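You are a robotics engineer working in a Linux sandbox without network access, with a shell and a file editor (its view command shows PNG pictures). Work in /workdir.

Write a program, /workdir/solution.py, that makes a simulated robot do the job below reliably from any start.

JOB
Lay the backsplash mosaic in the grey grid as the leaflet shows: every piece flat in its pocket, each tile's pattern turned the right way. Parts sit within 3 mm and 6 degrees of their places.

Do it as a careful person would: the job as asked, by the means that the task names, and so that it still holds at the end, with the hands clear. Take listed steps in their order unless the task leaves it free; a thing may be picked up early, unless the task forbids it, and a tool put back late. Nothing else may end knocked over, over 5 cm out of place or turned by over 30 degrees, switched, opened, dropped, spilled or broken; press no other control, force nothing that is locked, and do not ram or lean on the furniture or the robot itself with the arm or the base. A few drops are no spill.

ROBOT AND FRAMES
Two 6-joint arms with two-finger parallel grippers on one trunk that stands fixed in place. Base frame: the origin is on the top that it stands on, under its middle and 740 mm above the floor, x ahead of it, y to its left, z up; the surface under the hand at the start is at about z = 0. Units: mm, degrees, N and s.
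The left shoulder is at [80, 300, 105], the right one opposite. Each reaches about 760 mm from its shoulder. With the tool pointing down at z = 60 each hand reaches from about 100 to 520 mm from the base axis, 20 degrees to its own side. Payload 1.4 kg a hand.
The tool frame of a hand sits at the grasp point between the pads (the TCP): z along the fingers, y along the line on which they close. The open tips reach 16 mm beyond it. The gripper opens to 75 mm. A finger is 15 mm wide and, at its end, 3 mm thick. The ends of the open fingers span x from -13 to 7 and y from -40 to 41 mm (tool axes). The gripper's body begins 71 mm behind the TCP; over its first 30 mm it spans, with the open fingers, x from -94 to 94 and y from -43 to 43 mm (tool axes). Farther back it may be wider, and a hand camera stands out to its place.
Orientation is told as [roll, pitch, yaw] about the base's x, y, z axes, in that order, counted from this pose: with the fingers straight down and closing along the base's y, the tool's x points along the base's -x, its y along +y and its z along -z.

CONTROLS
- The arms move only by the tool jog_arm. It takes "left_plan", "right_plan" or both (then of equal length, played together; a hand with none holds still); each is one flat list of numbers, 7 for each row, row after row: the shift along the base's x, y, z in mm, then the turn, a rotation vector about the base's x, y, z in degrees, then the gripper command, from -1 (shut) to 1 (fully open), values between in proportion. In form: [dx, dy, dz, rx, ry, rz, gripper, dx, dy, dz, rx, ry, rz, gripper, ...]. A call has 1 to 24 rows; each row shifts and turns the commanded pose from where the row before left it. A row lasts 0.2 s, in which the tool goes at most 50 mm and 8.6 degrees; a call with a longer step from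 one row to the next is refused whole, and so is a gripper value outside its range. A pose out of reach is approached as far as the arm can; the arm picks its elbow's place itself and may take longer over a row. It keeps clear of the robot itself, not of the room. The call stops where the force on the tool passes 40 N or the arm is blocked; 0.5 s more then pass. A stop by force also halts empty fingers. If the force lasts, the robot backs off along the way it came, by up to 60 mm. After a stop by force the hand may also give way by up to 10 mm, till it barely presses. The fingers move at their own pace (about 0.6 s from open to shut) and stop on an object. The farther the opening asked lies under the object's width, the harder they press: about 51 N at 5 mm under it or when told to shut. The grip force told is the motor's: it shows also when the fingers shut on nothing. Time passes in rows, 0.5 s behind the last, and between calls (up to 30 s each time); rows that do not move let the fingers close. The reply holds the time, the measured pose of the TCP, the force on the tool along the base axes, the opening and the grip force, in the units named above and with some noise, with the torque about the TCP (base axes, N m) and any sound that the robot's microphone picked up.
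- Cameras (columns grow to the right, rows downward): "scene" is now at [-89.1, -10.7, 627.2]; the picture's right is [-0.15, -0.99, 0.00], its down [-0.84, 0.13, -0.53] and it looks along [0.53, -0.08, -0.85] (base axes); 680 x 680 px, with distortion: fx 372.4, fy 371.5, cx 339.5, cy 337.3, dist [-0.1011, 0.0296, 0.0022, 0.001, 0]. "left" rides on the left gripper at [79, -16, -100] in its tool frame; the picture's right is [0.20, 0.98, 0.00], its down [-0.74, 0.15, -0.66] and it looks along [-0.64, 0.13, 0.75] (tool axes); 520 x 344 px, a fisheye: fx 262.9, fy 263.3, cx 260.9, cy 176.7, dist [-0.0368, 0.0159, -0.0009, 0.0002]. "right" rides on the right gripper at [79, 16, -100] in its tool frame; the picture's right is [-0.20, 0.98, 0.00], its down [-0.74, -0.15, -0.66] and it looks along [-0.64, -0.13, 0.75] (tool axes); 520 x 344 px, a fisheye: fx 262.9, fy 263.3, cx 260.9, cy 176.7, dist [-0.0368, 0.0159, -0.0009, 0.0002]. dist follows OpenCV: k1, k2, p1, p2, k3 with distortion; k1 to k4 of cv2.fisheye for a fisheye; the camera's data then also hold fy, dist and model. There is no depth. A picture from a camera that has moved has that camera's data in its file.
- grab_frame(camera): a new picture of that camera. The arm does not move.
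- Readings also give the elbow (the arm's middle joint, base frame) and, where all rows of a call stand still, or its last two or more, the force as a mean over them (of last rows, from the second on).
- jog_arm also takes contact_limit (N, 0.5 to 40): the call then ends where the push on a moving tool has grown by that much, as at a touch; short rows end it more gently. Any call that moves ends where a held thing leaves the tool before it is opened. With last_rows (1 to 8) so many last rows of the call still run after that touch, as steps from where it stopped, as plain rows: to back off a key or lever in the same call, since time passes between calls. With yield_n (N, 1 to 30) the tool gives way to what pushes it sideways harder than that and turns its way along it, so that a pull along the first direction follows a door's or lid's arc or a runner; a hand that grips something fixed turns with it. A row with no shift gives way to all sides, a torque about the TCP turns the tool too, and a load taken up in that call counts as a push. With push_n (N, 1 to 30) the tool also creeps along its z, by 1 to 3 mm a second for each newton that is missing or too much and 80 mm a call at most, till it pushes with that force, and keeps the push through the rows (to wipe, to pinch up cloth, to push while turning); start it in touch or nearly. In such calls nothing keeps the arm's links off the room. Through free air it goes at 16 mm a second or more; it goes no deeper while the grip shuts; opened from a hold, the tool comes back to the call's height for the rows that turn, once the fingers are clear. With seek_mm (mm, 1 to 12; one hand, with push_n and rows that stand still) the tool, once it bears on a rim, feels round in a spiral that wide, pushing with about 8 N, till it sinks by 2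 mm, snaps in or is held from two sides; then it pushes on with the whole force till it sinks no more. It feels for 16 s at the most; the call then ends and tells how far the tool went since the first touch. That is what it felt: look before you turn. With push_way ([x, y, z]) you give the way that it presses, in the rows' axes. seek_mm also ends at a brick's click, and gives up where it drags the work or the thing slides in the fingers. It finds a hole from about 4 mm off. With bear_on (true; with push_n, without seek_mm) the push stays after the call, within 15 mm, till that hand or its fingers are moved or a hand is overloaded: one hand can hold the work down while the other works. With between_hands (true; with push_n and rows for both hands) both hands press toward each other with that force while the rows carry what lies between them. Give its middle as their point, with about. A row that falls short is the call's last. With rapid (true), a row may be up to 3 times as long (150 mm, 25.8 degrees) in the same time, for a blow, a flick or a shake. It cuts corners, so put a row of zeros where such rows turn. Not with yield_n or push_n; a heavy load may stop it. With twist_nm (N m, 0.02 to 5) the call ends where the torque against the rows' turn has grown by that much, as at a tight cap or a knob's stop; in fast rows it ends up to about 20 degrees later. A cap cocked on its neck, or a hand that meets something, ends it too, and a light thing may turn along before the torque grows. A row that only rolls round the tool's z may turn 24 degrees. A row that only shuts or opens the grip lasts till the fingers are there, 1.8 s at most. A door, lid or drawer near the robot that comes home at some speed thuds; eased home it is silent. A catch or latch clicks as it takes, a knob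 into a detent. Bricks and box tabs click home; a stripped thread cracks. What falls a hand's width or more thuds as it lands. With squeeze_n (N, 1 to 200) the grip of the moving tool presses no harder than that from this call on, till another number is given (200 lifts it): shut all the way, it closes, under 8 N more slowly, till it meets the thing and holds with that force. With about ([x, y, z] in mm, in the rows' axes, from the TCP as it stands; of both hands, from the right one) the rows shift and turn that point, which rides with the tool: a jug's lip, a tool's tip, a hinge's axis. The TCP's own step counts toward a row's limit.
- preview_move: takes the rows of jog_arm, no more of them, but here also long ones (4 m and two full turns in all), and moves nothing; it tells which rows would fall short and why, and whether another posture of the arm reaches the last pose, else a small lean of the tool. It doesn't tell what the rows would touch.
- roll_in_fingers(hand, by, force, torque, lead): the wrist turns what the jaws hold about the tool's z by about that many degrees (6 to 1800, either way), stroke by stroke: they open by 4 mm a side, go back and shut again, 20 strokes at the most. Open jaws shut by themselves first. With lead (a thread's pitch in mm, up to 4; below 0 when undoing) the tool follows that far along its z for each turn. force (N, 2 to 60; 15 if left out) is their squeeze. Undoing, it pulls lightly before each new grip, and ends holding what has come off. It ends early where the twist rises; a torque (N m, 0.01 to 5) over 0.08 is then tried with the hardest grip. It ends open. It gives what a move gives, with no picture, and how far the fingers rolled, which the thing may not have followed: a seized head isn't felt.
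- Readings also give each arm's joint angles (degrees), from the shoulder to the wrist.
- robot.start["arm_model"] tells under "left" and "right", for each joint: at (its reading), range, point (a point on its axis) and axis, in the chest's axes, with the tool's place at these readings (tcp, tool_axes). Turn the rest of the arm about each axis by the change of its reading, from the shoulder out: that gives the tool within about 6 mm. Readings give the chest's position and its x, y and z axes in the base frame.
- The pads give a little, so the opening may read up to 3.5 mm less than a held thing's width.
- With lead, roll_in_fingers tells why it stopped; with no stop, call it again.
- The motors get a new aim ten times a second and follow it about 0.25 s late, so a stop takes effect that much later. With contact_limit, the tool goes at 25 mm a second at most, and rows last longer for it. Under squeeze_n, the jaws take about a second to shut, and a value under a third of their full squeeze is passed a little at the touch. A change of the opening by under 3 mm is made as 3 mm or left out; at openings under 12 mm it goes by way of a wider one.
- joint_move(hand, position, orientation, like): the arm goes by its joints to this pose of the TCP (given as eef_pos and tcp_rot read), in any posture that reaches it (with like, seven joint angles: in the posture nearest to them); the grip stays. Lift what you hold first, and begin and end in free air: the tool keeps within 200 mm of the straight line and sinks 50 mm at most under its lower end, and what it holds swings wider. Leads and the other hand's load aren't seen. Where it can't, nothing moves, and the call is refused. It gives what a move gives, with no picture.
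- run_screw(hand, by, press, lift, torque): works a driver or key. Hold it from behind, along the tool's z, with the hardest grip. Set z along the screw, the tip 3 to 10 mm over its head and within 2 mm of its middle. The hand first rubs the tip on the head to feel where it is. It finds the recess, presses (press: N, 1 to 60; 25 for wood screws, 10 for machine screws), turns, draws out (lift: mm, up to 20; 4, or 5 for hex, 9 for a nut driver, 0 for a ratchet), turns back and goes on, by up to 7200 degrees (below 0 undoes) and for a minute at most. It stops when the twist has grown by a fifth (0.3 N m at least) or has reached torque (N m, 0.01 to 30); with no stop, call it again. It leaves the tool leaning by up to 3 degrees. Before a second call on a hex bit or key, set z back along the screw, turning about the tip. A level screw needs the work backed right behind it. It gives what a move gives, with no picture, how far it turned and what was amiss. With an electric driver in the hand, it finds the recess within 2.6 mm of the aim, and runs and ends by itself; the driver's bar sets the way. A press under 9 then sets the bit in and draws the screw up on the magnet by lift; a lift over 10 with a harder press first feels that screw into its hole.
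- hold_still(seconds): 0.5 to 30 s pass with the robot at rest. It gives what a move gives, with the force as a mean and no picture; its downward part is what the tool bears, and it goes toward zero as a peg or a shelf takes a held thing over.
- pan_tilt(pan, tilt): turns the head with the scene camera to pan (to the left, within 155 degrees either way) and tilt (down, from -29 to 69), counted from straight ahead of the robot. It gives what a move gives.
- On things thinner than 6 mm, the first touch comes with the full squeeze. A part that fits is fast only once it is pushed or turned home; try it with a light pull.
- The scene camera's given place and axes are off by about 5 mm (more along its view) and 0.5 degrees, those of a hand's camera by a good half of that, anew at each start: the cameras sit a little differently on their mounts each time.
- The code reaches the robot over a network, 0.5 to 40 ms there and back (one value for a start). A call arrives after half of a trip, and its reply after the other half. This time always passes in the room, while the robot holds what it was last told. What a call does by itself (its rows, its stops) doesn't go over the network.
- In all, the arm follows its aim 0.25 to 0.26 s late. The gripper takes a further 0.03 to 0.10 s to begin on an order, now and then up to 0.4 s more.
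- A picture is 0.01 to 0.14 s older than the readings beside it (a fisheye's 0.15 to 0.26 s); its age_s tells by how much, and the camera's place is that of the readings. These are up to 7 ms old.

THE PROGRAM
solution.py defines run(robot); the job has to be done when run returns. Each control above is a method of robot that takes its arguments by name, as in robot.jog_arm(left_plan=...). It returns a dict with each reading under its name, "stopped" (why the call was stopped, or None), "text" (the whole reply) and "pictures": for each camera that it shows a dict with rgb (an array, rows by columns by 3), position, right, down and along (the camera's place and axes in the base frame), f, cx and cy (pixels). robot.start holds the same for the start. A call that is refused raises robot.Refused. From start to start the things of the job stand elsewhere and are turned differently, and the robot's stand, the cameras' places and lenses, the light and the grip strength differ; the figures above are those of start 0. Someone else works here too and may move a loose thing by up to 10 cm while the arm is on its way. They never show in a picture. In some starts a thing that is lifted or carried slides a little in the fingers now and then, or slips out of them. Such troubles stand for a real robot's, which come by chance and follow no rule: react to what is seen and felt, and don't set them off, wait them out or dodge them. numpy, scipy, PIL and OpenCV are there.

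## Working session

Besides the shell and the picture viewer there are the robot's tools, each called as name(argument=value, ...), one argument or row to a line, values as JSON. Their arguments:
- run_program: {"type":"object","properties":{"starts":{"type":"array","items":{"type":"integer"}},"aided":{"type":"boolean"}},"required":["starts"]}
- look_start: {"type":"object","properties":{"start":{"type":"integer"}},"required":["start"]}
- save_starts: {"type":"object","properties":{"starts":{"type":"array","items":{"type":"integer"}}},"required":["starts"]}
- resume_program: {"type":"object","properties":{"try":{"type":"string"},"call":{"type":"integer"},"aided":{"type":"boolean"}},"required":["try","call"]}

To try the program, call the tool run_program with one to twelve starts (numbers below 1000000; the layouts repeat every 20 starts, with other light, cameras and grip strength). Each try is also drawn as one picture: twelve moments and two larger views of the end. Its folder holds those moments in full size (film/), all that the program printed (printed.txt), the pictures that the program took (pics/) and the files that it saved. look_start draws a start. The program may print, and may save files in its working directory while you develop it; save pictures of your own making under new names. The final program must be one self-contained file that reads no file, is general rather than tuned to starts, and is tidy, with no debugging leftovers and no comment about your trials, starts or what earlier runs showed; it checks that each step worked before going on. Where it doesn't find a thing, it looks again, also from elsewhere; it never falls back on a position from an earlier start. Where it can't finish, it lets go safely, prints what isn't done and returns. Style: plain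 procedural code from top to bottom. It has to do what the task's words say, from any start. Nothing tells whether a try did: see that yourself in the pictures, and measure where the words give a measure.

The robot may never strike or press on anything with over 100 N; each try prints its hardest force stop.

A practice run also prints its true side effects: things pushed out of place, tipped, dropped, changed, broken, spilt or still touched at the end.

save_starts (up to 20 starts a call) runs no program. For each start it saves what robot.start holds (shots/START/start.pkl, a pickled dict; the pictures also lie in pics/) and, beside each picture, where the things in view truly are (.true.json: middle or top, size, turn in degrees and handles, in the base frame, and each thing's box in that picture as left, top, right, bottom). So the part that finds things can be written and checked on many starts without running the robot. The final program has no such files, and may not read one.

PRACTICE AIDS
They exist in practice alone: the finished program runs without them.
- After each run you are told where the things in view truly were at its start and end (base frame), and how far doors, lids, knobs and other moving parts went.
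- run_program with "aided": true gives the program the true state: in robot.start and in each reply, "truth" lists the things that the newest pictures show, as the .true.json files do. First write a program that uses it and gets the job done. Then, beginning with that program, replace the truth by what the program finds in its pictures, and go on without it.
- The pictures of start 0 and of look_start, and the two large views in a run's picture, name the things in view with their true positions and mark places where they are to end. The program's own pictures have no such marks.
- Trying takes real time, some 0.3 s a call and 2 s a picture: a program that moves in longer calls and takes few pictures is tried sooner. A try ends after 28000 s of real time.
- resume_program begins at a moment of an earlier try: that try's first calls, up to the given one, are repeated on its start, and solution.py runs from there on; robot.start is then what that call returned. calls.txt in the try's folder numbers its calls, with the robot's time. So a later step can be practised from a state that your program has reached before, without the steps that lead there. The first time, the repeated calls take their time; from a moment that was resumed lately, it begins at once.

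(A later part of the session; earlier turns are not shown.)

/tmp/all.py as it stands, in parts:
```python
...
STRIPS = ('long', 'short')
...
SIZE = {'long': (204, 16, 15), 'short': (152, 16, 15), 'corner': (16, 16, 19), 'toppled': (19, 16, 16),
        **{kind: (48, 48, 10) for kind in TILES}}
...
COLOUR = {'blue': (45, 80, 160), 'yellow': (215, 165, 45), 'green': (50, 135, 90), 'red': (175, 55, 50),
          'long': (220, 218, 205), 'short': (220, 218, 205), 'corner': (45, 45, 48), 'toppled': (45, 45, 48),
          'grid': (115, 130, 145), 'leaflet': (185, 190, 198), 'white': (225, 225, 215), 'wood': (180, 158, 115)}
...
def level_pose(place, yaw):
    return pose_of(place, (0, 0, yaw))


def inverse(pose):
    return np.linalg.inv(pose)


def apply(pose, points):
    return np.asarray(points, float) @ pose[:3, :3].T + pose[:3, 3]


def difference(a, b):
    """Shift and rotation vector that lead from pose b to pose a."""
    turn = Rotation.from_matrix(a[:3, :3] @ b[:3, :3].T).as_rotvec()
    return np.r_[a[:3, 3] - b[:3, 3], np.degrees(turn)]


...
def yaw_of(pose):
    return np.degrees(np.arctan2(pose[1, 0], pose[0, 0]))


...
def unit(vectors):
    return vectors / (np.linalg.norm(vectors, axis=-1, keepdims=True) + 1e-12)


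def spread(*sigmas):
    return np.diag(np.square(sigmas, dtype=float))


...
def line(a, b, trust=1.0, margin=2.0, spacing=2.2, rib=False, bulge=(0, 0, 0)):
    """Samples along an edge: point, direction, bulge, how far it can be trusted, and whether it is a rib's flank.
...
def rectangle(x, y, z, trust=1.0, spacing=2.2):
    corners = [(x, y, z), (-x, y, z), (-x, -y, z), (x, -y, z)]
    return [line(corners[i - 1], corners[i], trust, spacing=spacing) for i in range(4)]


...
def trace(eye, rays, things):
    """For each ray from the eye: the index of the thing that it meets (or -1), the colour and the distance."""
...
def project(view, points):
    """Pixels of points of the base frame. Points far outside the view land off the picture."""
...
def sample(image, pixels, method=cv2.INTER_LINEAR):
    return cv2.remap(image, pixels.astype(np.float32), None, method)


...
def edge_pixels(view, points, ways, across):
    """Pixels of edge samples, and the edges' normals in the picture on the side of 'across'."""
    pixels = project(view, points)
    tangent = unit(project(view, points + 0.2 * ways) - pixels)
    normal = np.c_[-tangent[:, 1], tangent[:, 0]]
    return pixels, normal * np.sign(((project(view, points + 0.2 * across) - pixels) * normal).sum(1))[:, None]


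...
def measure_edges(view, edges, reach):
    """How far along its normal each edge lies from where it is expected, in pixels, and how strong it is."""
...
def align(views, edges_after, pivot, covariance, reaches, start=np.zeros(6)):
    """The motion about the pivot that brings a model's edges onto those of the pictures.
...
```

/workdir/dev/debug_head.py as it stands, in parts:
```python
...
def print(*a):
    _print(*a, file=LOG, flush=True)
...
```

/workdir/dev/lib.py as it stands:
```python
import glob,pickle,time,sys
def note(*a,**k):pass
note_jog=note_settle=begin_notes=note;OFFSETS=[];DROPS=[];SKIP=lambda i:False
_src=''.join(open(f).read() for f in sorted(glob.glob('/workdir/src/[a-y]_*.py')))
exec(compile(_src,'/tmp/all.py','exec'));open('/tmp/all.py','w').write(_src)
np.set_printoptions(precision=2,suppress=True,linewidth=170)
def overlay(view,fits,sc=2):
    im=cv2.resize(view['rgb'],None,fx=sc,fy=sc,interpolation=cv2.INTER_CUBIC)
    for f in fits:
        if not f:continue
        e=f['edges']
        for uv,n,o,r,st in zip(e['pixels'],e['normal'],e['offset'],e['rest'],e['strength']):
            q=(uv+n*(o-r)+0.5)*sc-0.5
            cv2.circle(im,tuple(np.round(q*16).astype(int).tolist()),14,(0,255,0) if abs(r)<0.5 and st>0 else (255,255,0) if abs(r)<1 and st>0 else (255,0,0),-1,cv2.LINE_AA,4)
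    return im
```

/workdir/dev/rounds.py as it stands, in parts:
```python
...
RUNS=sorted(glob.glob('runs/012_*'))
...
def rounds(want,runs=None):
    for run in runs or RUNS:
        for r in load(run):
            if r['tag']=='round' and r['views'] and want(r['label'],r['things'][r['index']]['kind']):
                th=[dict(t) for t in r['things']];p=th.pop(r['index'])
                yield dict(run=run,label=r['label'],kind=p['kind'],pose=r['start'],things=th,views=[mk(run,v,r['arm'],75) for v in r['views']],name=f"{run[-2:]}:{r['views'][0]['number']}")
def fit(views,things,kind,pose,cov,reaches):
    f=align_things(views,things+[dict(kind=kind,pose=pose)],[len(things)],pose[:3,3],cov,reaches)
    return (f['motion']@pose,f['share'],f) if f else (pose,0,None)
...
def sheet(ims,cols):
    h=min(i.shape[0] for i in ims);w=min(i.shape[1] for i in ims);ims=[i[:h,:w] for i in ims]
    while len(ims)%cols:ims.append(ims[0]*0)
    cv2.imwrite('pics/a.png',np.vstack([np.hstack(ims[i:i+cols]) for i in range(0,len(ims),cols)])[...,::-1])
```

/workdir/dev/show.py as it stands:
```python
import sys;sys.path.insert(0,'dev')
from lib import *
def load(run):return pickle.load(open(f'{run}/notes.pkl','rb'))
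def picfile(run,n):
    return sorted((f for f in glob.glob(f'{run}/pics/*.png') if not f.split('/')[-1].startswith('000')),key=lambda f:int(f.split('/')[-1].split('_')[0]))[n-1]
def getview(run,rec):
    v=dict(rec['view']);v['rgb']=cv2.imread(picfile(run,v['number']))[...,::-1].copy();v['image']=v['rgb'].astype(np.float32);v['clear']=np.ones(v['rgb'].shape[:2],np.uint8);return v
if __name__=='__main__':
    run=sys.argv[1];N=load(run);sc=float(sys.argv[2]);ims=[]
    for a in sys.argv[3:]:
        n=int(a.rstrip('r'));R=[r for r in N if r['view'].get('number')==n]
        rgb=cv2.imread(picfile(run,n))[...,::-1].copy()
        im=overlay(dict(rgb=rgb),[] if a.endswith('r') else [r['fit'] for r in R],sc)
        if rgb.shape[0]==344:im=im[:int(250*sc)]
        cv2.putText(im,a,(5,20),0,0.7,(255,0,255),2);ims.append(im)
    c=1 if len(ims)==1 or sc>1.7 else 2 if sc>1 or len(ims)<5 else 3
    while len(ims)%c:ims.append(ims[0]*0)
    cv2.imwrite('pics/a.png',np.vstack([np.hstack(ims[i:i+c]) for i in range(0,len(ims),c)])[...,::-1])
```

View /workdir/pics/a.png

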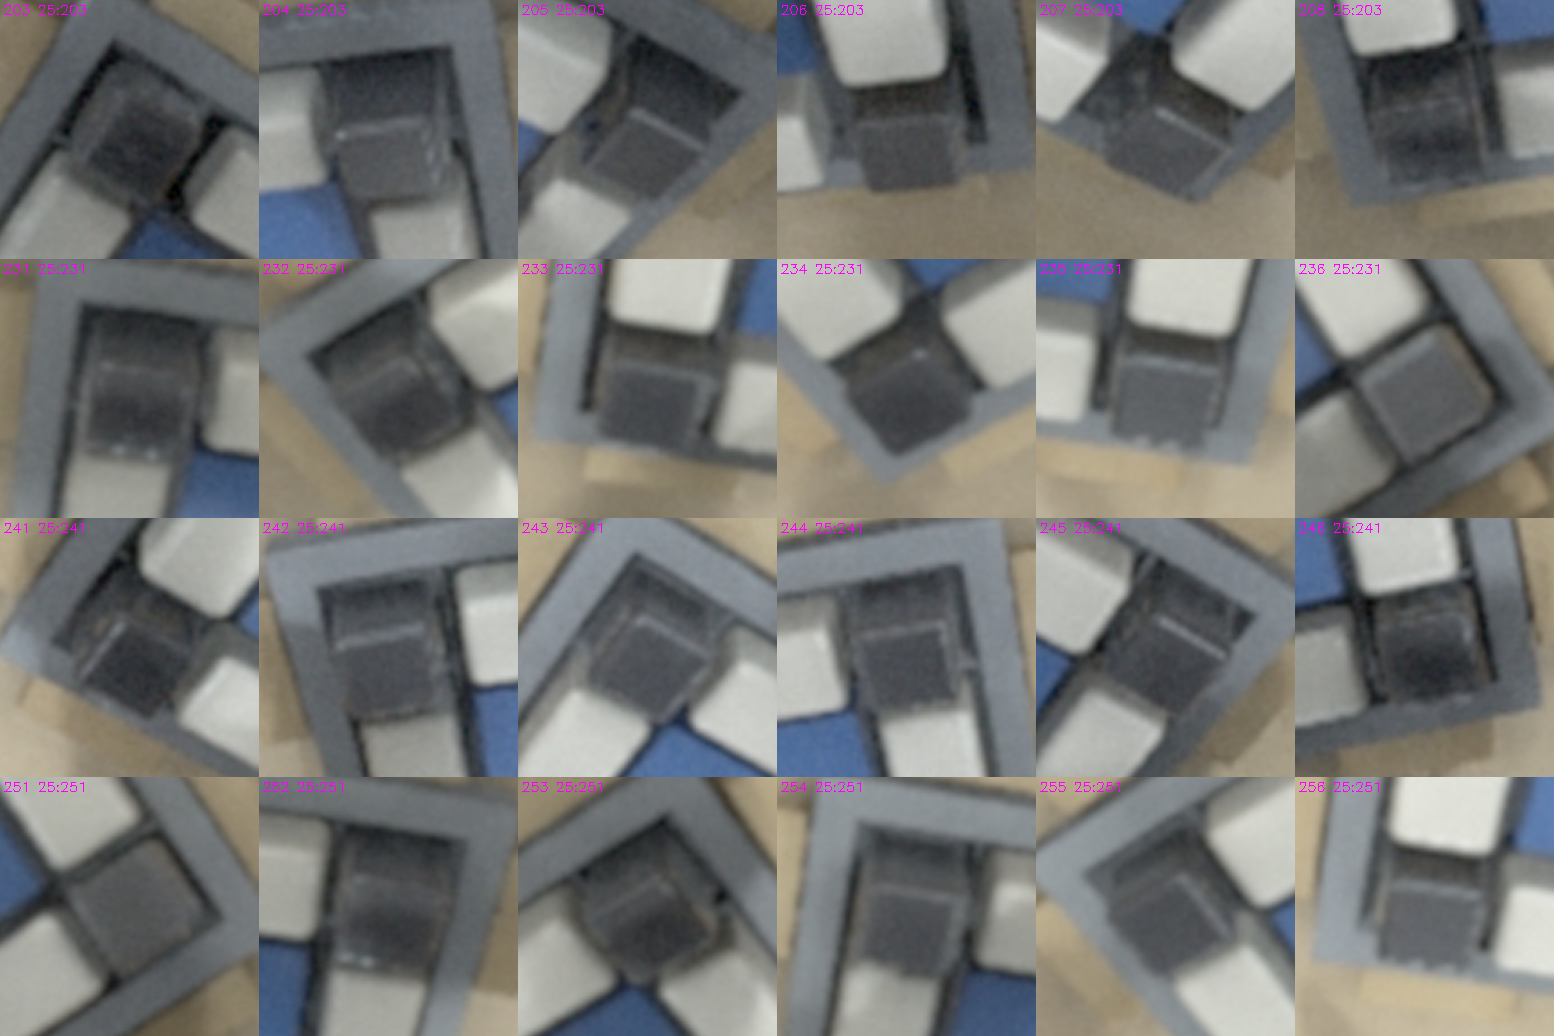

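```bash
cd /workdir && python3 - <<'E'
import glob,json,collections
c=collections.Counter()
for f in glob.glob('shots/*/pics/*.true.json')+glob.glob('shots/*/*.true.json'):
    d=json.load(open(f))
    L=d if isinstance(d,list) else d.get('things',d)
    for t in L:c[(f.split('_')[-1],t['name'] if isinstance(t,dict) else t)]+=1
for k,v in sorted(c.items()):print(k,v)
print(open(f).read()[:700])
E
grep -l aided -r runs/*/calls.txt | head; grep -v "settle\|#[0-9]* grid" runs/012_start25/log.txt | sed -n '/corner piece at (88, 114)/,$p' | cut -c1-190 | head -90
```

```text
('left.true.json', 'blue tile') 80
('left.true.json', 'corner tile') 2
('left.true.json', 'green tile') 40
('left.true.json', 'long border strip') 40
('left.true.json', 'red tile') 40
('left.true.json', 'short border strip') 40
('left.true.json', 'yellow tile') 78
('right.true.json', 'blue tile') 80
('right.true.json', 'corner tile') 2
('right.true.json', 'green tile') 40
('right.true.json', 'long border strip') 40
('right.true.json', 'red tile') 40
('right.true.json', 'short border strip') 40
('right.true.json', 'yellow tile') 78
('scene.true.json', 'blue tile') 80
('scene.true.json', 'corner tile') 2
('scene.true.json', 'green tile') 40
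('scene.true.json', 'long border strip') 40
('scene.true.json', 'red tile') 40
('scene.true.json', 'short border strip') 40
('scene.true.json', 'yellow tile') 78
{"time_s": 0.0, "things": [{"name": "blue tile", "centre": [180.0, 25.0, 24.0], "size": [48.0, 48.0, 10.0], "yaw": -93.0, "tilt": 0, "foot_top_z": [19.0, 29.0]}, {"name": "yellow tile", "centre": [180.0, -435.0, 24.0], "size": [48.0, 48.0, 10.0], "yaw": -178.0, "tilt": 0, "foot_top_z": [19.0, 29.0]}, {"name": "yellow tile", "centre": [265.0, 105.0, 24.0], "size": [48.0, 48.0, 10.0], "yaw": -89.0, "tilt": 0, "foot_top_z": [19.0, 29.0], "box": [41, -94, 126, -32]}, {"name": "blue tile", "centre": [180.0, -355.0, 24.0], "size": [48.0, 48.0, 10.0], "yaw": -92.0, "tilt": 0, "foot_top_z": [19.0, 29.0]}, {"name": "green tile", "centre": [350.0, -355.0, 24.0], "size": [48.0, 48.0, 10.0], "yaw": -87.
corner piece at (88, 114) ('left', -14, 0, 25.4) [473.  38.] t 1155.6 # 184
   locate corner 0.87 0.86 [-3.08  0.8   0.73  0.31  0.01 21.74] 31.7 0.85 31.0
  ROUND loose corner [186, 187, 188, 189, 190, 191] 0.72 [-0.24  0.48  0.13  0.04  0.07  1.36] [470.01  38.36  31.14]
corner piece at (88, 114) ('left', -14, 90, 25.7) [485. 192.] t 1191.0 # 191
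   locate corner 0.89 0.79 [-1.16  2.05  0.97 -0.19  0.02  5.77] 32.0 0.75 31.0
  ROUND loose corner [193, 194, 195, 196, 197, 198] 0.69 [-1.36 -0.59  0.67  0.05  0.03 -0.76] [482.62 193.92  31.72]
corner piece at (88, 114) ('left', -14, 0, 23.2) [470.  38.] t 1222.6 # 198
   close 1.0 [-0.04  0.03 -0.01  0.04  0.09  0.05] [469.97  38.39  31.14] 0.2
   hand True 0.92 [ 0.12  0.02 -0.27 -0.01 -0.03 -0.  ] gap 15.2
   hand False 0.76 [-0.07 -0.   -0.02 -0.   -0.1   0.  ] gap 15.2
   hand False 0.97 [-0.06  0.   -0.02  0.   -0.06 -0.  ] gap 14.9
   servo [-0.49 -0.48] [0.5  0.48] [4.08 4.05 4.07 4.03] 5.4
  ROUND placed corner [203, 204, 205, 206, 207, 208] 0.57 [ 0.38 -0.97 -0.12  0.02  0.01  1.12] [426.67  -1.82  34.88]
corner piece at (88, -114) ('right', -7, 0, 13.8) [ 472. -370.] t 1295.4 # 208
   locate corner 0.93 1.0 [-0.21 -1.88  1.23  0.32  0.73 -1.23] 32.2 1.0 31.0
  ROUND loose corner [210, 211, 212, 213, 214, 215] 0.76 [-0.58  2.46  0.42 -0.02  0.06  1.54] [ 471.31 -370.21   31.47]
corner piece at (88, -114) ('right', -7, 0, 13.8) [ 486. -237.] t 1327.1 # 215
   locate corner 0.85 1.0 [-1.24  0.37  0.17  0.15  0.6  -5.73] 31.2 0.99 31.0
  ROUND loose corner [217, 218, 219, 220, 221, 222] 0.67 [-0.86 -0.74  0.16 -0.02  0.   -6.22] [ 483.87 -237.31   31.16]
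corner piece at (88, -114) ('right', -7, 0, 13.8) [ 471. -370.] t 1359.2 # 222
   close 1.0 [-0.13  1.11 -0.01  0.14  0.14 -0.58] [ 471.17 -369.09   31.46] 0.3
   hand True 0.76 [ 0.12  0.04  0.21 -0.03 -0.05  0.01] gap 14.9
   hand False 0.77 [ 0.02  0.    0.01 -0.01 -0.01  0.01] gap 14.9
   hand True 0.82 [-0.09  0.05  0.13 -0.04 -0.04  0.01] gap 14.9
   hand False 0.79 [-0.01  0.    0.   -0.01 -0.    0.01] gap 14.9
   hand True 0.78 [-0.09  0.04  0.11 -0.03 -0.03  0.01] gap 14.9
   hand False 0.77 [ 0.    0.    0.   -0.01 -0.01  0.  ] gap 14.9
   hand False 0.9 [-0.08 -0.   -0.03 -0.    0.02  0.  ] gap 14.9
   servo [ 0.88 -0.47] [0.88 0.47] [7.54 7.55 7.57 7.58] 5
  ROUND placed corner [231, 232, 233, 234, 235, 236] 0.62 [-1.45  1.49  3.02 -0.02  0.05 -1.99] [ 423.8  -227.36   38.02]
corner piece at (-88, 114) ('left', -7, 90, 9.4) [483. 194.] t 1446.7 # 236
   close 0.77 [-0.22  0.17 -0.17 -0.01  0.05 -0.  ] [482.4  194.09  31.54] 0.1
   hand True 0.95 [-0.14  0.01 -0.48 -0.   -0.7  -0.  ] gap 14.9
   hand False 1.0 [ 0.04 -0.07 -0.06  0.04 -0.56 -0.01] gap 14.9
   hand False 0.79 [ 0.07 -0.   -0.11 -0.01 -0.54  0.  ] gap 14.9
   servo [ 0.14 -0.78] [0.16 0.81] [6.51 6.48 6.56 6.52] 5.6
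  ROUND placed corner [241, 242, 243, 244, 245, 246] 0.46 [ 0.03 -1.24  1.47 -0.05 -0.02  0.56] [250.33  -1.29  36.47]
corner piece at (-88, -114) ('right', -7, 0, 5.1) [ 484. -237.] t 1523.5 # 246
   close 1.0 [ 0.41 -0.7   0.13 -0.17  0.2   1.81] [ 484.28 -238.01   31.29] 0.3
   hand True 0.99 [ 0.36  0.05 -0.15 -0.03 -0.53  0.01] gap 14.9
   hand False 0.86 [ 0.07 -0.02 -0.08  0.01 -0.36 -0.  ] gap 14.9
   hand False 0.89 [ 0.02 -0.   -0.06 -0.01 -0.31  0.  ] gap 14.9
   servo [-0.83  0.26] [0.84 0.26] [5.51 5.54 5.45 5.49] 5.2
  ROUND placed corner [251, 252, 253, 254, 255, 256, 257] 0.52 [-1.41 -0.09  0.87 -0.01  0.01 -0.15] [ 247.84 -228.13   35.87]
```

```bash
cd /workdir && grep -l "corner tile" -r shots --include=*.true.json; f=$(grep -l "corner tile" -r shots --include=*scene.true.json); python3 - <<E
import json
d=json.load(open("$f"))
for t in d['things']:print(t)
print([k for k in d])
E
tail -5 runs/012_start25/calls.txt | cut -c1-200; sed -n '/^def setup_test/,$p' runs/012_start21/solution.py | tail -60
```

```text
shots/14/pics/000_scene.true.json
shots/14/pics/000_right.true.json
shots/14/pics/000_left.true.json
shots/7/pics/000_scene.true.json
shots/7/pics/000_right.true.json
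shots/7/pics/000_left.true.json
937 1670.4 s grab_frame
938 1671.5 s jog_arm
939 1676.8 s jog_arm
940 1680.8 s jog_arm
941 1680.8 s grab_frame
    try:
        _run(robot)
    except SystemExit:
        pass
    except Exception:
        print(traceback.format_exc()); _print(traceback.format_exc()[-600:])
    _print('real', round(time.time() - t), 'cpu', round(time.process_time() - c), 'empty', [i for i, p in enumerate(JOB['job'].get('pockets', [])) if not p['piece'] and not SKIP(i)])
    pickle.dump(NOTES, open('notes.pkl', 'wb')); pickle.dump(JOGS, open('jogs.pkl', 'wb'))
SKIP=lambda i:False
OFFSETS=[]
DROPS=[]
def put_on_ground(view, things, kind, pose):
    eye = view['pose'][:3, 3]; best = []
    for level in (0, BOARD) if kind in CORNERS else (STAND,):
        lift = level + SIZE[kind][2] - pose[2, 3]
        flat = level_pose(pose[:3, 3] + (pose[:3, 3] - eye) * lift / (pose[2, 3] - eye[2]), yaw_of(pose))
        best.append((abs(lift), flat))
    return refine([view], things, kind, min(best, key=lambda b: b[0])[1], spread(2, 2, 0.7, 0.3, 0.3, 2), (3, 2, 2))
def all_round(job, arm, piece, label):
    place, views = piece['pose'][:3, 3], []
    rise(job, arm, 64)
    for yaw in range(-180, 180, 45):
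        poses = [(back / 10 + abs(lean) / 10, pointing_down(np.r_[place[0] - back, place[1], 66], yaw + 22 * (piece['kind'] in CORNERS), lean)) for back in (0, 40) for lean in (0, -15, 15, -30, 30)]
        cost, pose = min(((cost + strain(job, arm, pose, OPEN), pose) for cost, pose in poses), key=lambda o: o[0])
        if cost < 18:
            views.append((solve(arm, pose)[5], pose))
    views = [look(job, arm) for _, pose in sorted(views, key=lambda v: v[0]) if move(job, arm, pose, OPEN, 2)]
    note('round', views, None, job, arm, start=piece['pose']); NOTES[-1].update(label=label, index=[t is piece for t in job['things']].index(True))
    if views:
        flat = level_pose(place, yaw_of(piece['pose']))
        pose, share = refine(views, others(job, piece), piece['kind'], flat, spread(5, 5, 5, .3, .3, 8), (10, 7, 5, 3, 2, 2))
        print('  ROUND', label, piece['kind'], [v['number'] for v in views], round(share, 2), difference(pose, piece['pose']), pose[:3, 3])
        if share > 0.6: piece['pose'] = pose
        return views
_fill = fill
def fill(job, pocket):
    if pocket['kind'] in TILES:
        return _fill(job, pocket)
    if pocket['plan'] == 'gave up': return
    plan = choose_plan(job, pocket)
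    if not plan or plan['target'] is None:
        pocket['plan'] = 'gave up'; return
    arm, piece = plan['arm'], plan['piece']
    print(pocket['name'], plan['tag'], piece['pose'][:2, 3].round(), 't', job['time'], '#', job['shots'])
    if not piece['tried']:
        tool = tool_on(piece, plan['grip']); rise(job, arm, 72)
        move(job, arm, vantage(job, arm, piece['kind'], tool, 55), wide(piece['kind']), 2); locate(job, look(job, arm), piece)
        all_round(job, arm, piece, 'loose'); piece['examined'] = True; piece['tried'].append(None)
        return
    carry_out(job, plan)
    if np.linalg.norm((piece['pose'] - pocket['pose'])[:2, 3]) < 3 and arm['gap'] > 10:
        all_round(job, arm, piece, 'placed')
        piece['pose'] = level_pose(np.r_[piece['pose'][:2, 3], pocket['pose'][2, 3]], yaw_of(piece['pose']))
        piece['pocket'], pocket['piece'] = pocket, piece
    else:
        examine(job, piece)
        if len(piece['tried']) > 2: pocket['plan'] = 'gave up'
def verify(job):
    views = [look(job, arm) for arm in ready_arms(job) for _ in tour(job, arm, 4)]
    note('tour', views, None, job); make_room(job, None); take_picture(job, 'scene'); raise SystemExit  File "<stdin>", line 2
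    d=json.load(open("shots/14/pics/000_scene.true.json
                     ^
SyntaxError: unterminated string literal (detected at line 2)
```

```bash
cd /workdir && python3 - <<E
import json
d=json.load(open("shots/14/pics/000_scene.true.json"))
for t in d['things']:print(t)
print([k for k in d])
E
```

```text
{'name': 'blue tile', 'centre': [180.0, 75.0, 24.0], 'size': [48.0, 48.0, 10.0], 'yaw': -93.0, 'tilt': 0, 'foot_top_z': [19.0, 29.0], 'box': [254, 336, 279, 360]}
{'name': 'yellow tile', 'centre': [265.0, 155.0, 24.0], 'size': [48.0, 48.0, 10.0], 'yaw': -89.0, 'tilt': 0, 'foot_top_z': [19.0, 29.0], 'box': [215, 309, 239, 334]}
{'name': 'blue tile', 'centre': [180.0, -305.0, 24.0], 'size': [48.0, 48.0, 10.0], 'yaw': -92.0, 'tilt': 0, 'foot_top_z': [19.0, 29.0], 'box': [418, 300, 443, 324]}
{'name': 'green tile', 'centre': [350.0, -305.0, 24.0], 'size': [48.0, 48.0, 10.0], 'yaw': -87.0, 'tilt': 0, 'foot_top_z': [19.0, 29.0], 'box': [395, 246, 420, 266]}
{'name': 'red tile', 'centre': [265.0, -385.0, 24.0], 'size': [48.0, 48.0, 10.0], 'yaw': 93.0, 'tilt': 0, 'foot_top_z': [19.0, 29.0], 'box': [436, 266, 456, 288]}
{'name': 'red tile', 'centre': [350.0, 155.0, 24.0], 'size': [48.0, 48.0, 10.0], 'yaw': -2.0, 'tilt': 0, 'foot_top_z': [19.0, 29.0], 'box': [213, 281, 236, 303]}
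{'name': 'green tile', 'centre': [265.0, -305.0, 24.0], 'size': [48.0, 48.0, 10.0], 'yaw': 89.0, 'tilt': 0, 'foot_top_z': [19.0, 29.0], 'box': [405, 272, 432, 294]}
{'name': 'blue tile', 'centre': [180.0, 155.0, 24.0], 'size': [48.0, 48.0, 10.0], 'yaw': -177.0, 'tilt': 0, 'foot_top_z': [19.0, 29.0], 'box': [217, 343, 243, 369]}
{'name': 'yellow tile', 'centre': [265.0, 75.0, 24.0], 'size': [48.0, 48.0, 10.0], 'yaw': -1.0, 'tilt': 0, 'foot_top_z': [19.0, 29.0], 'box': [250, 303, 273, 326]}
{'name': 'yellow tile', 'centre': [350.0, -385.0, 24.0], 'size': [48.0, 48.0, 10.0], 'yaw': 179.0, 'tilt': 0, 'foot_top_z': [19.0, 29.0], 'box': [424, 240, 448, 260]}
{'name': 'blue tile', 'centre': [350.0, 75.0, 24.0], 'size': [48.0, 48.0, 10.0], 'yaw': 88.0, 'tilt': 0, 'foot_top_z': [19.0, 29.0], 'box': [246, 274, 269, 295]}
{'name': 'long border strip', 'centre': [285.0, 280.0, 27.0], 'size': [204.0, 16.0, 15.0], 'yaw': 0.0, 'tilt': 0, 'foot_top_z': [19.0, 34.0], 'box': [168, 287, 178, 368]}
{'name': 'short border strip', 'centre': [285.0, 230.0, 27.0], 'size': [152.0, 16.0, 15.0], 'yaw': 0.0, 'tilt': 0, 'foot_top_z': [19.0, 34.0], 'box': [188, 292, 199, 352]}
{'name': 'long border strip', 'centre': [285.0, -510.0, 27.0], 'size': [204.0, 16.0, 15.0], 'yaw': 0.0, 'tilt': 0, 'foot_top_z': [19.0, 34.0], 'box': [496, 270, 513, 296]}
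{'name': 'short border strip', 'centre': [285.0, -460.0, 27.0], 'size': [152.0, 16.0, 15.0], 'yaw': 0.0, 'tilt': 0, 'foot_top_z': [19.0, 34.0]}
{'name': 'corner tile', 'centre': [422.0, 36.0, 22.0], 'size': [16.0, 16.0, 19.0], 'yaw': -98.0, 'tilt': 0, 'foot_top_z': [12.0, 31.0], 'box': [266, 254, 273, 264]}
['time_s', 'things']
```

```bash
cd /workdir && cat > dev/x3.py <<'E'
import sys;sys.path.insert(0,'dev')
from rounds import *
names=sys.argv[1:];ims=[]
for c in rounds(lambda l,k:k in STRIPS,[r for r in RUNS if any(n[:2]==r[-2:] for n in names)]):
    if c['name'] in names:
        row=[cv2.resize(v['rgb'][:260],None,fx=1,fy=1) for v in c['views'][:6]]
        ims+=row+[row[0]*0]*(6-len(row))
sheet(ims,3)
E
python3 dev/x3.py 25:167 25:179
```

```text
(no output)
```

View /workdir/pics/a.png

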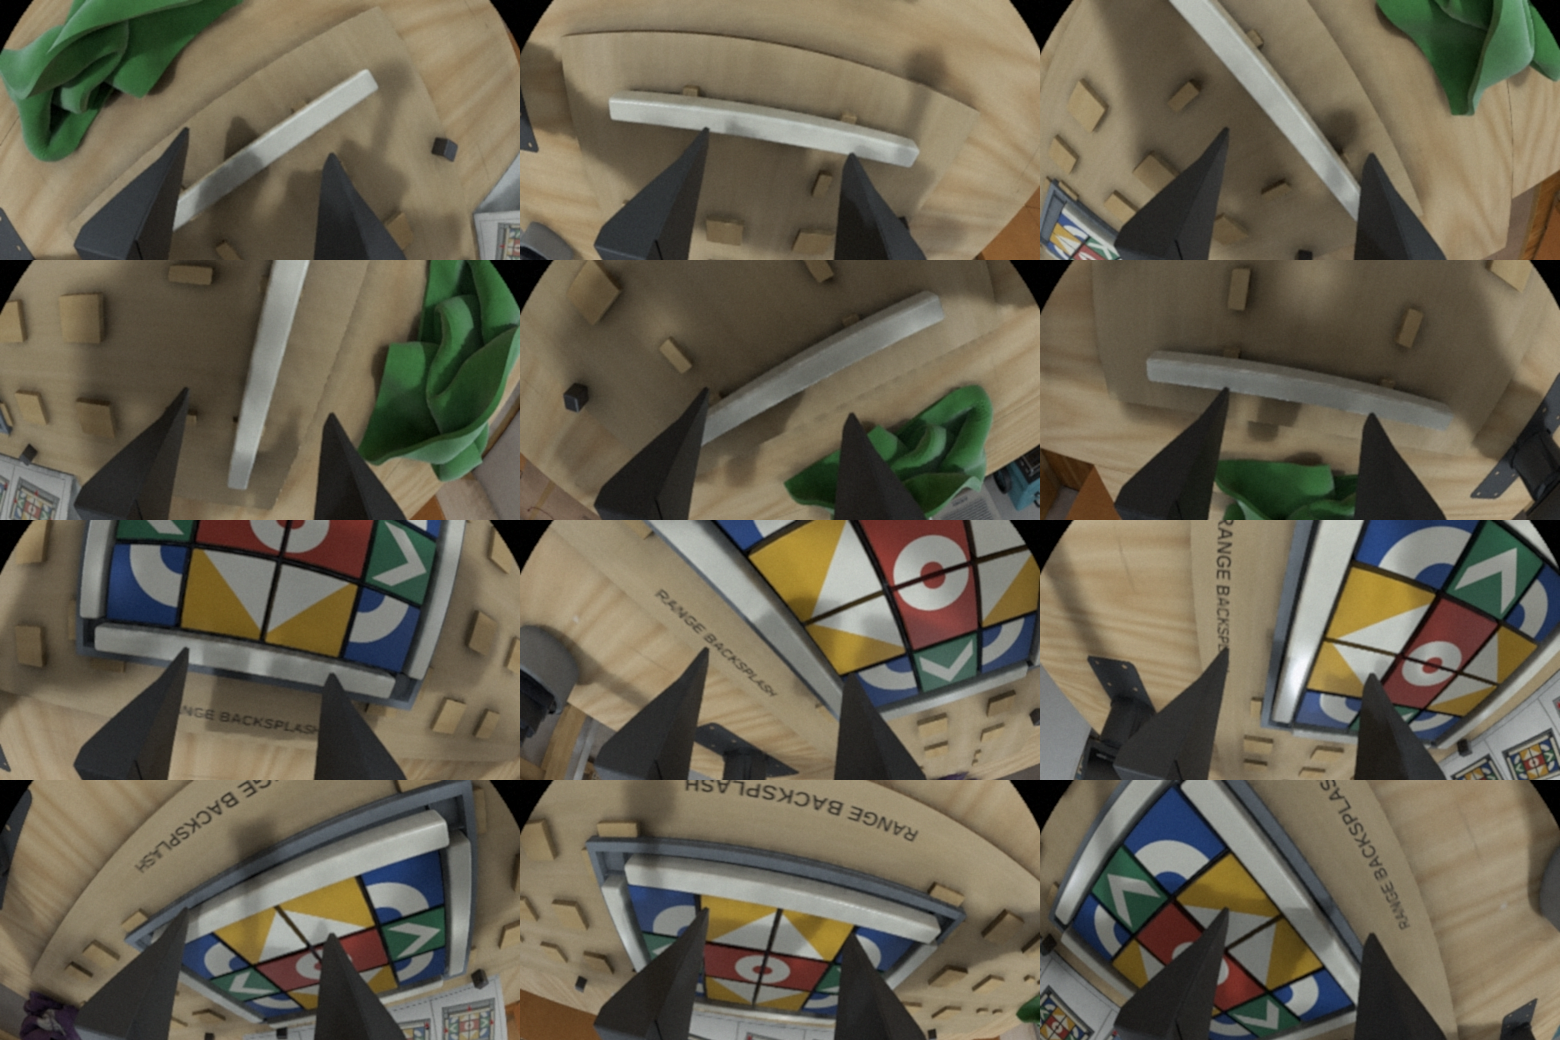

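```bash
cd /workdir && cat > dev/x4.py <<'E'
import sys;sys.path.insert(0,'dev')
from rounds import *
# rectified profiles across a strip: horizontal axis = y on the top plane
names=sys.argv[1:];ims=[]
for c in rounds(lambda l,k:k in STRIPS,[r for r in RUNS if any(n[:2]==r[-2:] for n in names)]):
    if c['name'] not in names:continue
    kind=c['kind'];z=31 if c['label']=='placed' else 34
    p=level_pose(np.r_[c['pose'][:2,3],z],yaw_of(c['pose']))
    p,sh,f=fit(c['views'],c['things'],kind,p,spread(4,4,.01,.01,.01,3),(8,5,3,2,2))
    for v in c['views'][:6]:
        q,_,_=fit([v],c['things'],kind,p,spread(4,4,.01,.01,.01,3),(8,5,3,2,2)) if not v['located'] else (p,0,0)
        eye=apply(inverse(q),v['pose'][:3,3])
        ys=np.arange(-20,20,0.15);best=None
        for x0 in np.clip(eye[0],-60,60)+np.array([0,15,-15,30,-30,45,-45]):
            G=np.array([[(x,y,0) for y in ys] for x in x0+np.arange(-6,6,0.5)]);px=project(v,apply(q,G))
            if (sample(v['clear'],px,cv2.INTER_NEAREST)>0).all() and abs(x0)<SIZE[kind][0]/2-10:best=px;break
        im=np.full((200,len(ys),3),255,np.uint8)
        if best is not None:
            P=sample(v['image'],best,cv2.INTER_CUBIC);im[:24]=np.clip(P,0,255);P=P.mean(0)
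            X=lambda y:int((y+20)/0.15)
            for yy,zz,col in((8,0,(0,0,0)),(-8,0,(0,0,0)),(8,-15,(150,150,150)),(-8,-15,(150,150,150))):
                t=eye[2]/(eye[2]-zz);cv2.line(im,(X(eye[1]+(yy-eye[1])*t),24),(X(eye[1]+(yy-eye[1])*t),200),col,1)
            for k,col in enumerate(((255,0,0),(0,160,0),(0,0,255))):
                cv2.polylines(im,[np.c_[np.arange(len(ys)),215-0.85*P[:,k]].astype(np.int32)],False,col,1,cv2.LINE_AA)
        cv2.putText(im,f"{v['number']} eye y {eye[1]:.0f} z {eye[2]:.0f}",(3,195),0,0.45,(255,0,255),1);im[:,-1]=0;ims.append(im)
    while len(ims)%6:ims.append(ims[0]*0)
sheet(ims,6)
E
python3 dev/x4.py 25:167 21:116 43:141 25:179 40:156
```

```text
(no output)
```

View /workdir/pics/a.png

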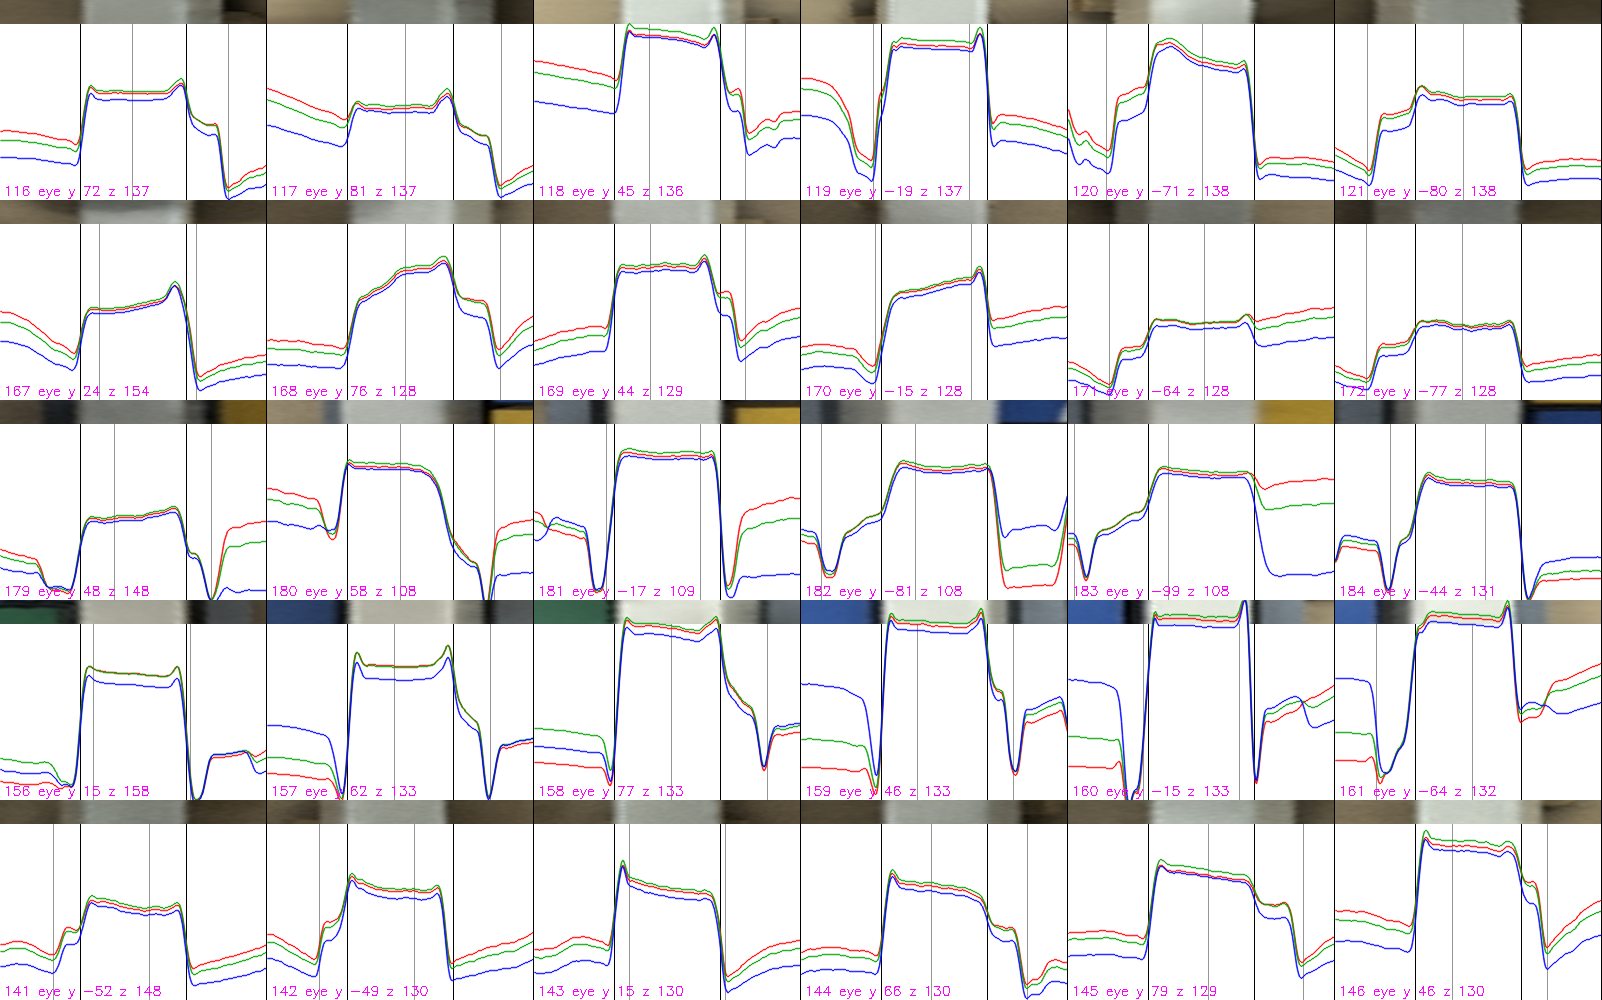

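```bash
cd /workdir && cp -r src src_v4 && cat dev/sub.py && cat > dev/x5.py <<'E'
import sys;sys.path.insert(0,'dev')
from rounds import *
import lib
# offsets of the strips' top edges from a plain top rectangle, by the angle of view
def edges_top(view,things,inset=0,depth=0):
    t=things[-1];x,y,_=np.array(SIZE[t['kind']])/2-inset
    S=np.vstack(rectangle(x,y,-depth,1,2.2));S=S[(np.abs(S[:,0])<x-3)|(np.abs(S[:,1])<y-2.5)]
    pose=t['pose'];P=apply(pose,S[:,:3]);W=S[:,3:6]@pose[:3,:3].T;out=np.cross(W,pose[:3,2])
    eye=view['pose'][:3,3];ok=sample(view['clear'],project(view,P[None]),cv2.INTER_NEAREST)[0]>0
    P,W,out,S=P[ok],W[ok],out[ok],S[ok]
    if not len(P):return None
    px,n=edge_pixels(view,P,W,out);rays=unit(P-eye)
    who,col,far=trace(eye,unit(P+2.5*out-eye),things)
    ang=np.degrees(np.arctan2(((eye-P)*out).sum(1),(eye-P)@pose[:3,2]))
    N=len(P)
    return dict(points=P,pixels=px,normal=n,trust=np.ones(N),streak=np.zeros(N),before=np.tile(COLOUR['long'],(N,1)).astype(float),after=col,inner=np.zeros(N,bool),ang=ang,out=out,end=np.abs(S[:,3])<0.5,who=who)
D=[]
for c in rounds(lambda l,k:k in STRIPS):
    kind=c['kind'];z=31 if c['label']=='placed' else 34
    V=[v for v in c['views'] if v['located']]
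    if c['label']=='loose':continue
    p=level_pose(np.r_[c['pose'][:2,3],z],yaw_of(c['pose']))
    def ea(view,m):
        return edges_top(view,c['things']+[dict(kind=kind,pose=m@p)],0.3,0.3) or dict(points=np.zeros((0,3)))
    f=align(V,ea,p[:3,3],spread(3,3,3,.05,.05,2),(5,3,2,2));q=f['motion']@p
    print(c['name'],kind,round(f['share'],2),difference(q,p))
    q[2,3]=z
    for v in V:
        e=edges_top(v,c['things']+[dict(kind=kind,pose=q)])
        if not e:continue
        off,st=measure_edges(v,e,3);g=((project(v,e['points']+0.1*e['out'])-e['pixels'])*e['normal']).sum(1)/0.1
        D+=list(np.c_[off/g,st,e['ang'],e['end'],g,np.full(len(g),int(c['run'][-2:])),e['after'][:,2]>190])
D=np.array(D)
for end in(0,1):
    print('end' if end else 'side')
    for a,b in((-70,-50),(-50,-35),(-35,-20),(-20,-5),(-5,5),(5,12),(12,20),(20,35),(35,50),(50,70)):
        m=(D[:,3]==end)&(D[:,2]>=a)&(D[:,2]<b)&(D[:,6]==0)
        if m.sum()>10:
            k=m&(D[:,1]>0);print(f'   {a}..{b} n={m.sum()} found {k.sum()/m.sum():.2f} strength {np.median(D[k,1]):.0f} px/mm {np.median(D[k,4]):.2f} offs',np.percentile(D[k,0],[10,25,50,75,90]),[round(float(np.median(D[k&(D[:,5]==r),0])),2) for r in(21,25,40,43) if (k&(D[:,5]==r)).any()])
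E
python3 dev/x5.py
```

```text
def sub(path,pairs):
    s=open(path).read()
    for a,b in pairs:
        assert s.count(a)==1,(path,a,s.count(a))
        s=s.replace(a,b)
    open(path,'w').write(s)
21:126 short 0.98 [ 0.25  0.68 -1.14 -0.    0.03 -0.01]
21:144 short 0.77 [-2.74 -0.28  0.68 -0.    0.09  0.19]
21:165 long 0.66 [-0.28  3.45  1.11  0.18  0.01  0.11]
25:125 short 0.97 [ 0.28 -0.25 -1.16 -0.01  0.01 -0.18]
25:142 short 0.96 [-0.06 -0.42 -1.3   0.01 -0.02 -0.02]
25:160 long 0.81 [-0.75 -3.91  1.34 -0.11  0.01 -0.05]
25:179 long 0.75 [-0.24  5.53  1.3   0.22  0.01 -0.51]
40:156 short 0.99 [-0.2  -0.13 -1.05 -0.01  0.03 -0.12]
40:177 short 1.0 [-0.31  0.32 -1.2  -0.   -0.01  0.22]
40:195 long 0.92 [ 0.61 -0.22 -1.41 -0.02  0.01 -0.05]
43:134 short 0.98 [-0.09  0.1  -1.12 -0.01  0.01 -0.25]
43:152 short 0.97 [-0.38  0.42 -1.3   0.01 -0.02 -0.03]
43:172 long 0.76 [-0.68  4.72  1.23  0.19  0.01  0.29]
side
   -70..-50 n=257 found 0.96 strength 84 px/mm 0.92 offs [-0.14  0.43  1.29  2.1   3.07] [1.48, 1.26]
   -50..-35 n=404 found 1.00 strength 73 px/mm 1.25 offs [-0.24  0.23  0.64  1.13  1.44] [0.45, 0.74]
   -35..-20 n=3305 found 1.00 strength 105 px/mm 1.43 offs [-1.41 -1.24 -1.05 -0.68  0.09] [-0.76, -0.99, -1.14, -1.13]
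   -20..-5 n=1459 found 1.00 strength 127 px/mm 1.59 offs [-0.85 -0.73 -0.58 -0.26 -0.08] [-0.49, -0.55, -0.66, -0.51]
   -5..5 n=1343 found 1.00 strength 99 px/mm 1.61 offs [-0.73 -0.48 -0.21  0.06  0.27] [-0.17, -0.17, -0.07, -0.38]
   5..12 n=215 found 1.00 strength 103 px/mm 1.67 offs [-0.52 -0.25 -0.04  0.43  0.71] [0.37, -0.12]
   12..20 n=1128 found 1.00 strength 59 px/mm 1.64 offs [-1.05 -0.66 -0.22  0.07  0.2 ] [-0.22, -0.49, 0.03, -0.2]
   20..35 n=2227 found 1.00 strength 60 px/mm 1.54 offs [-1.23 -0.53  0.24  0.43  0.6 ] [-0.26, -0.03, 0.38, 0.3]
   35..50 n=233 found 1.00 strength 47 px/mm 1.37 offs [-1.99 -1.69 -1.17 -0.71 -0.47] [-0.71, -1.26, -1.39]
   50..70 n=180 found 0.99 strength 53 px/mm 1.07 offs [-3.23 -2.45 -1.09 -0.24  0.17] [-1.38, -0.9]
end
   -70..-50 n=48 found 1.00 strength 115 px/mm 0.70 offs [-1.79 -0.75 -0.19  0.22  2.71] [1.2, -0.05, -1.8, -0.1]
   -50..-35 n=143 found 0.97 strength 105 px/mm 0.98 offs [-1.94 -1.73 -1.14 -0.05  0.81] [-0.6, -1.18, -1.29, -0.4]
   -35..-20 n=144 found 0.98 strength 117 px/mm 1.40 offs [-1.29 -1.2  -1.05 -0.61 -0.03] [-0.64, -0.85, -1.15, -1.13]
   -20..-5 n=115 found 0.97 strength 119 px/mm 1.64 offs [-0.86 -0.76 -0.69 -0.61 -0.01] [-0.21, -0.76, -0.74, -0.66]
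   -5..5 n=57 found 0.84 strength 165 px/mm 1.82 offs [-0.43 -0.36 -0.26 -0.17  0.17] [-0.01, -0.33, -0.32, -0.21]
```

```bash
cd /workdir && cat > dev/x6.py <<'E'
import sys;sys.path.insert(0,'dev')
from rounds import *
names=sys.argv[1:];ims=[]
for c in rounds(lambda l,k:k in STRIPS,[r for r in RUNS if any(n[:2]==r[-2:] for n in names)]):
    if c['name'] not in names:continue
    kind=c['kind'];p=c['pose'];L=SIZE[kind][0]/2
    for v in c['views'][:6]:
        # top plane, rectified
        G=np.moveaxis(np.mgrid[-22:22:0.2,-L-25:L+25:0.2,0:1],0,-1)[:,:,0][...,[1,0,2]]
        im=np.clip(255*(np.maximum(sample(v['image'],project(v,apply(p,G)),cv2.INTER_CUBIC),0)/255)**0.8,0,255).astype(np.uint8)
        cv2.rectangle(im,(125,70),(int(125+10*L),150),(255,0,255),1)
        cv2.putText(im,f"{v['number']} eye {apply(inverse(p),v['pose'][:3,3]).round()}",(3,15),0,0.5,(255,0,255),1);ims.append(im[20:200] if 0 else im)
sheet(ims,1)
E
python3 dev/x6.py 25:179; tail -30 runs/012_start25/printed.txt | cut -c1-300
```

```text
real 1692 cpu 94 empty []
```

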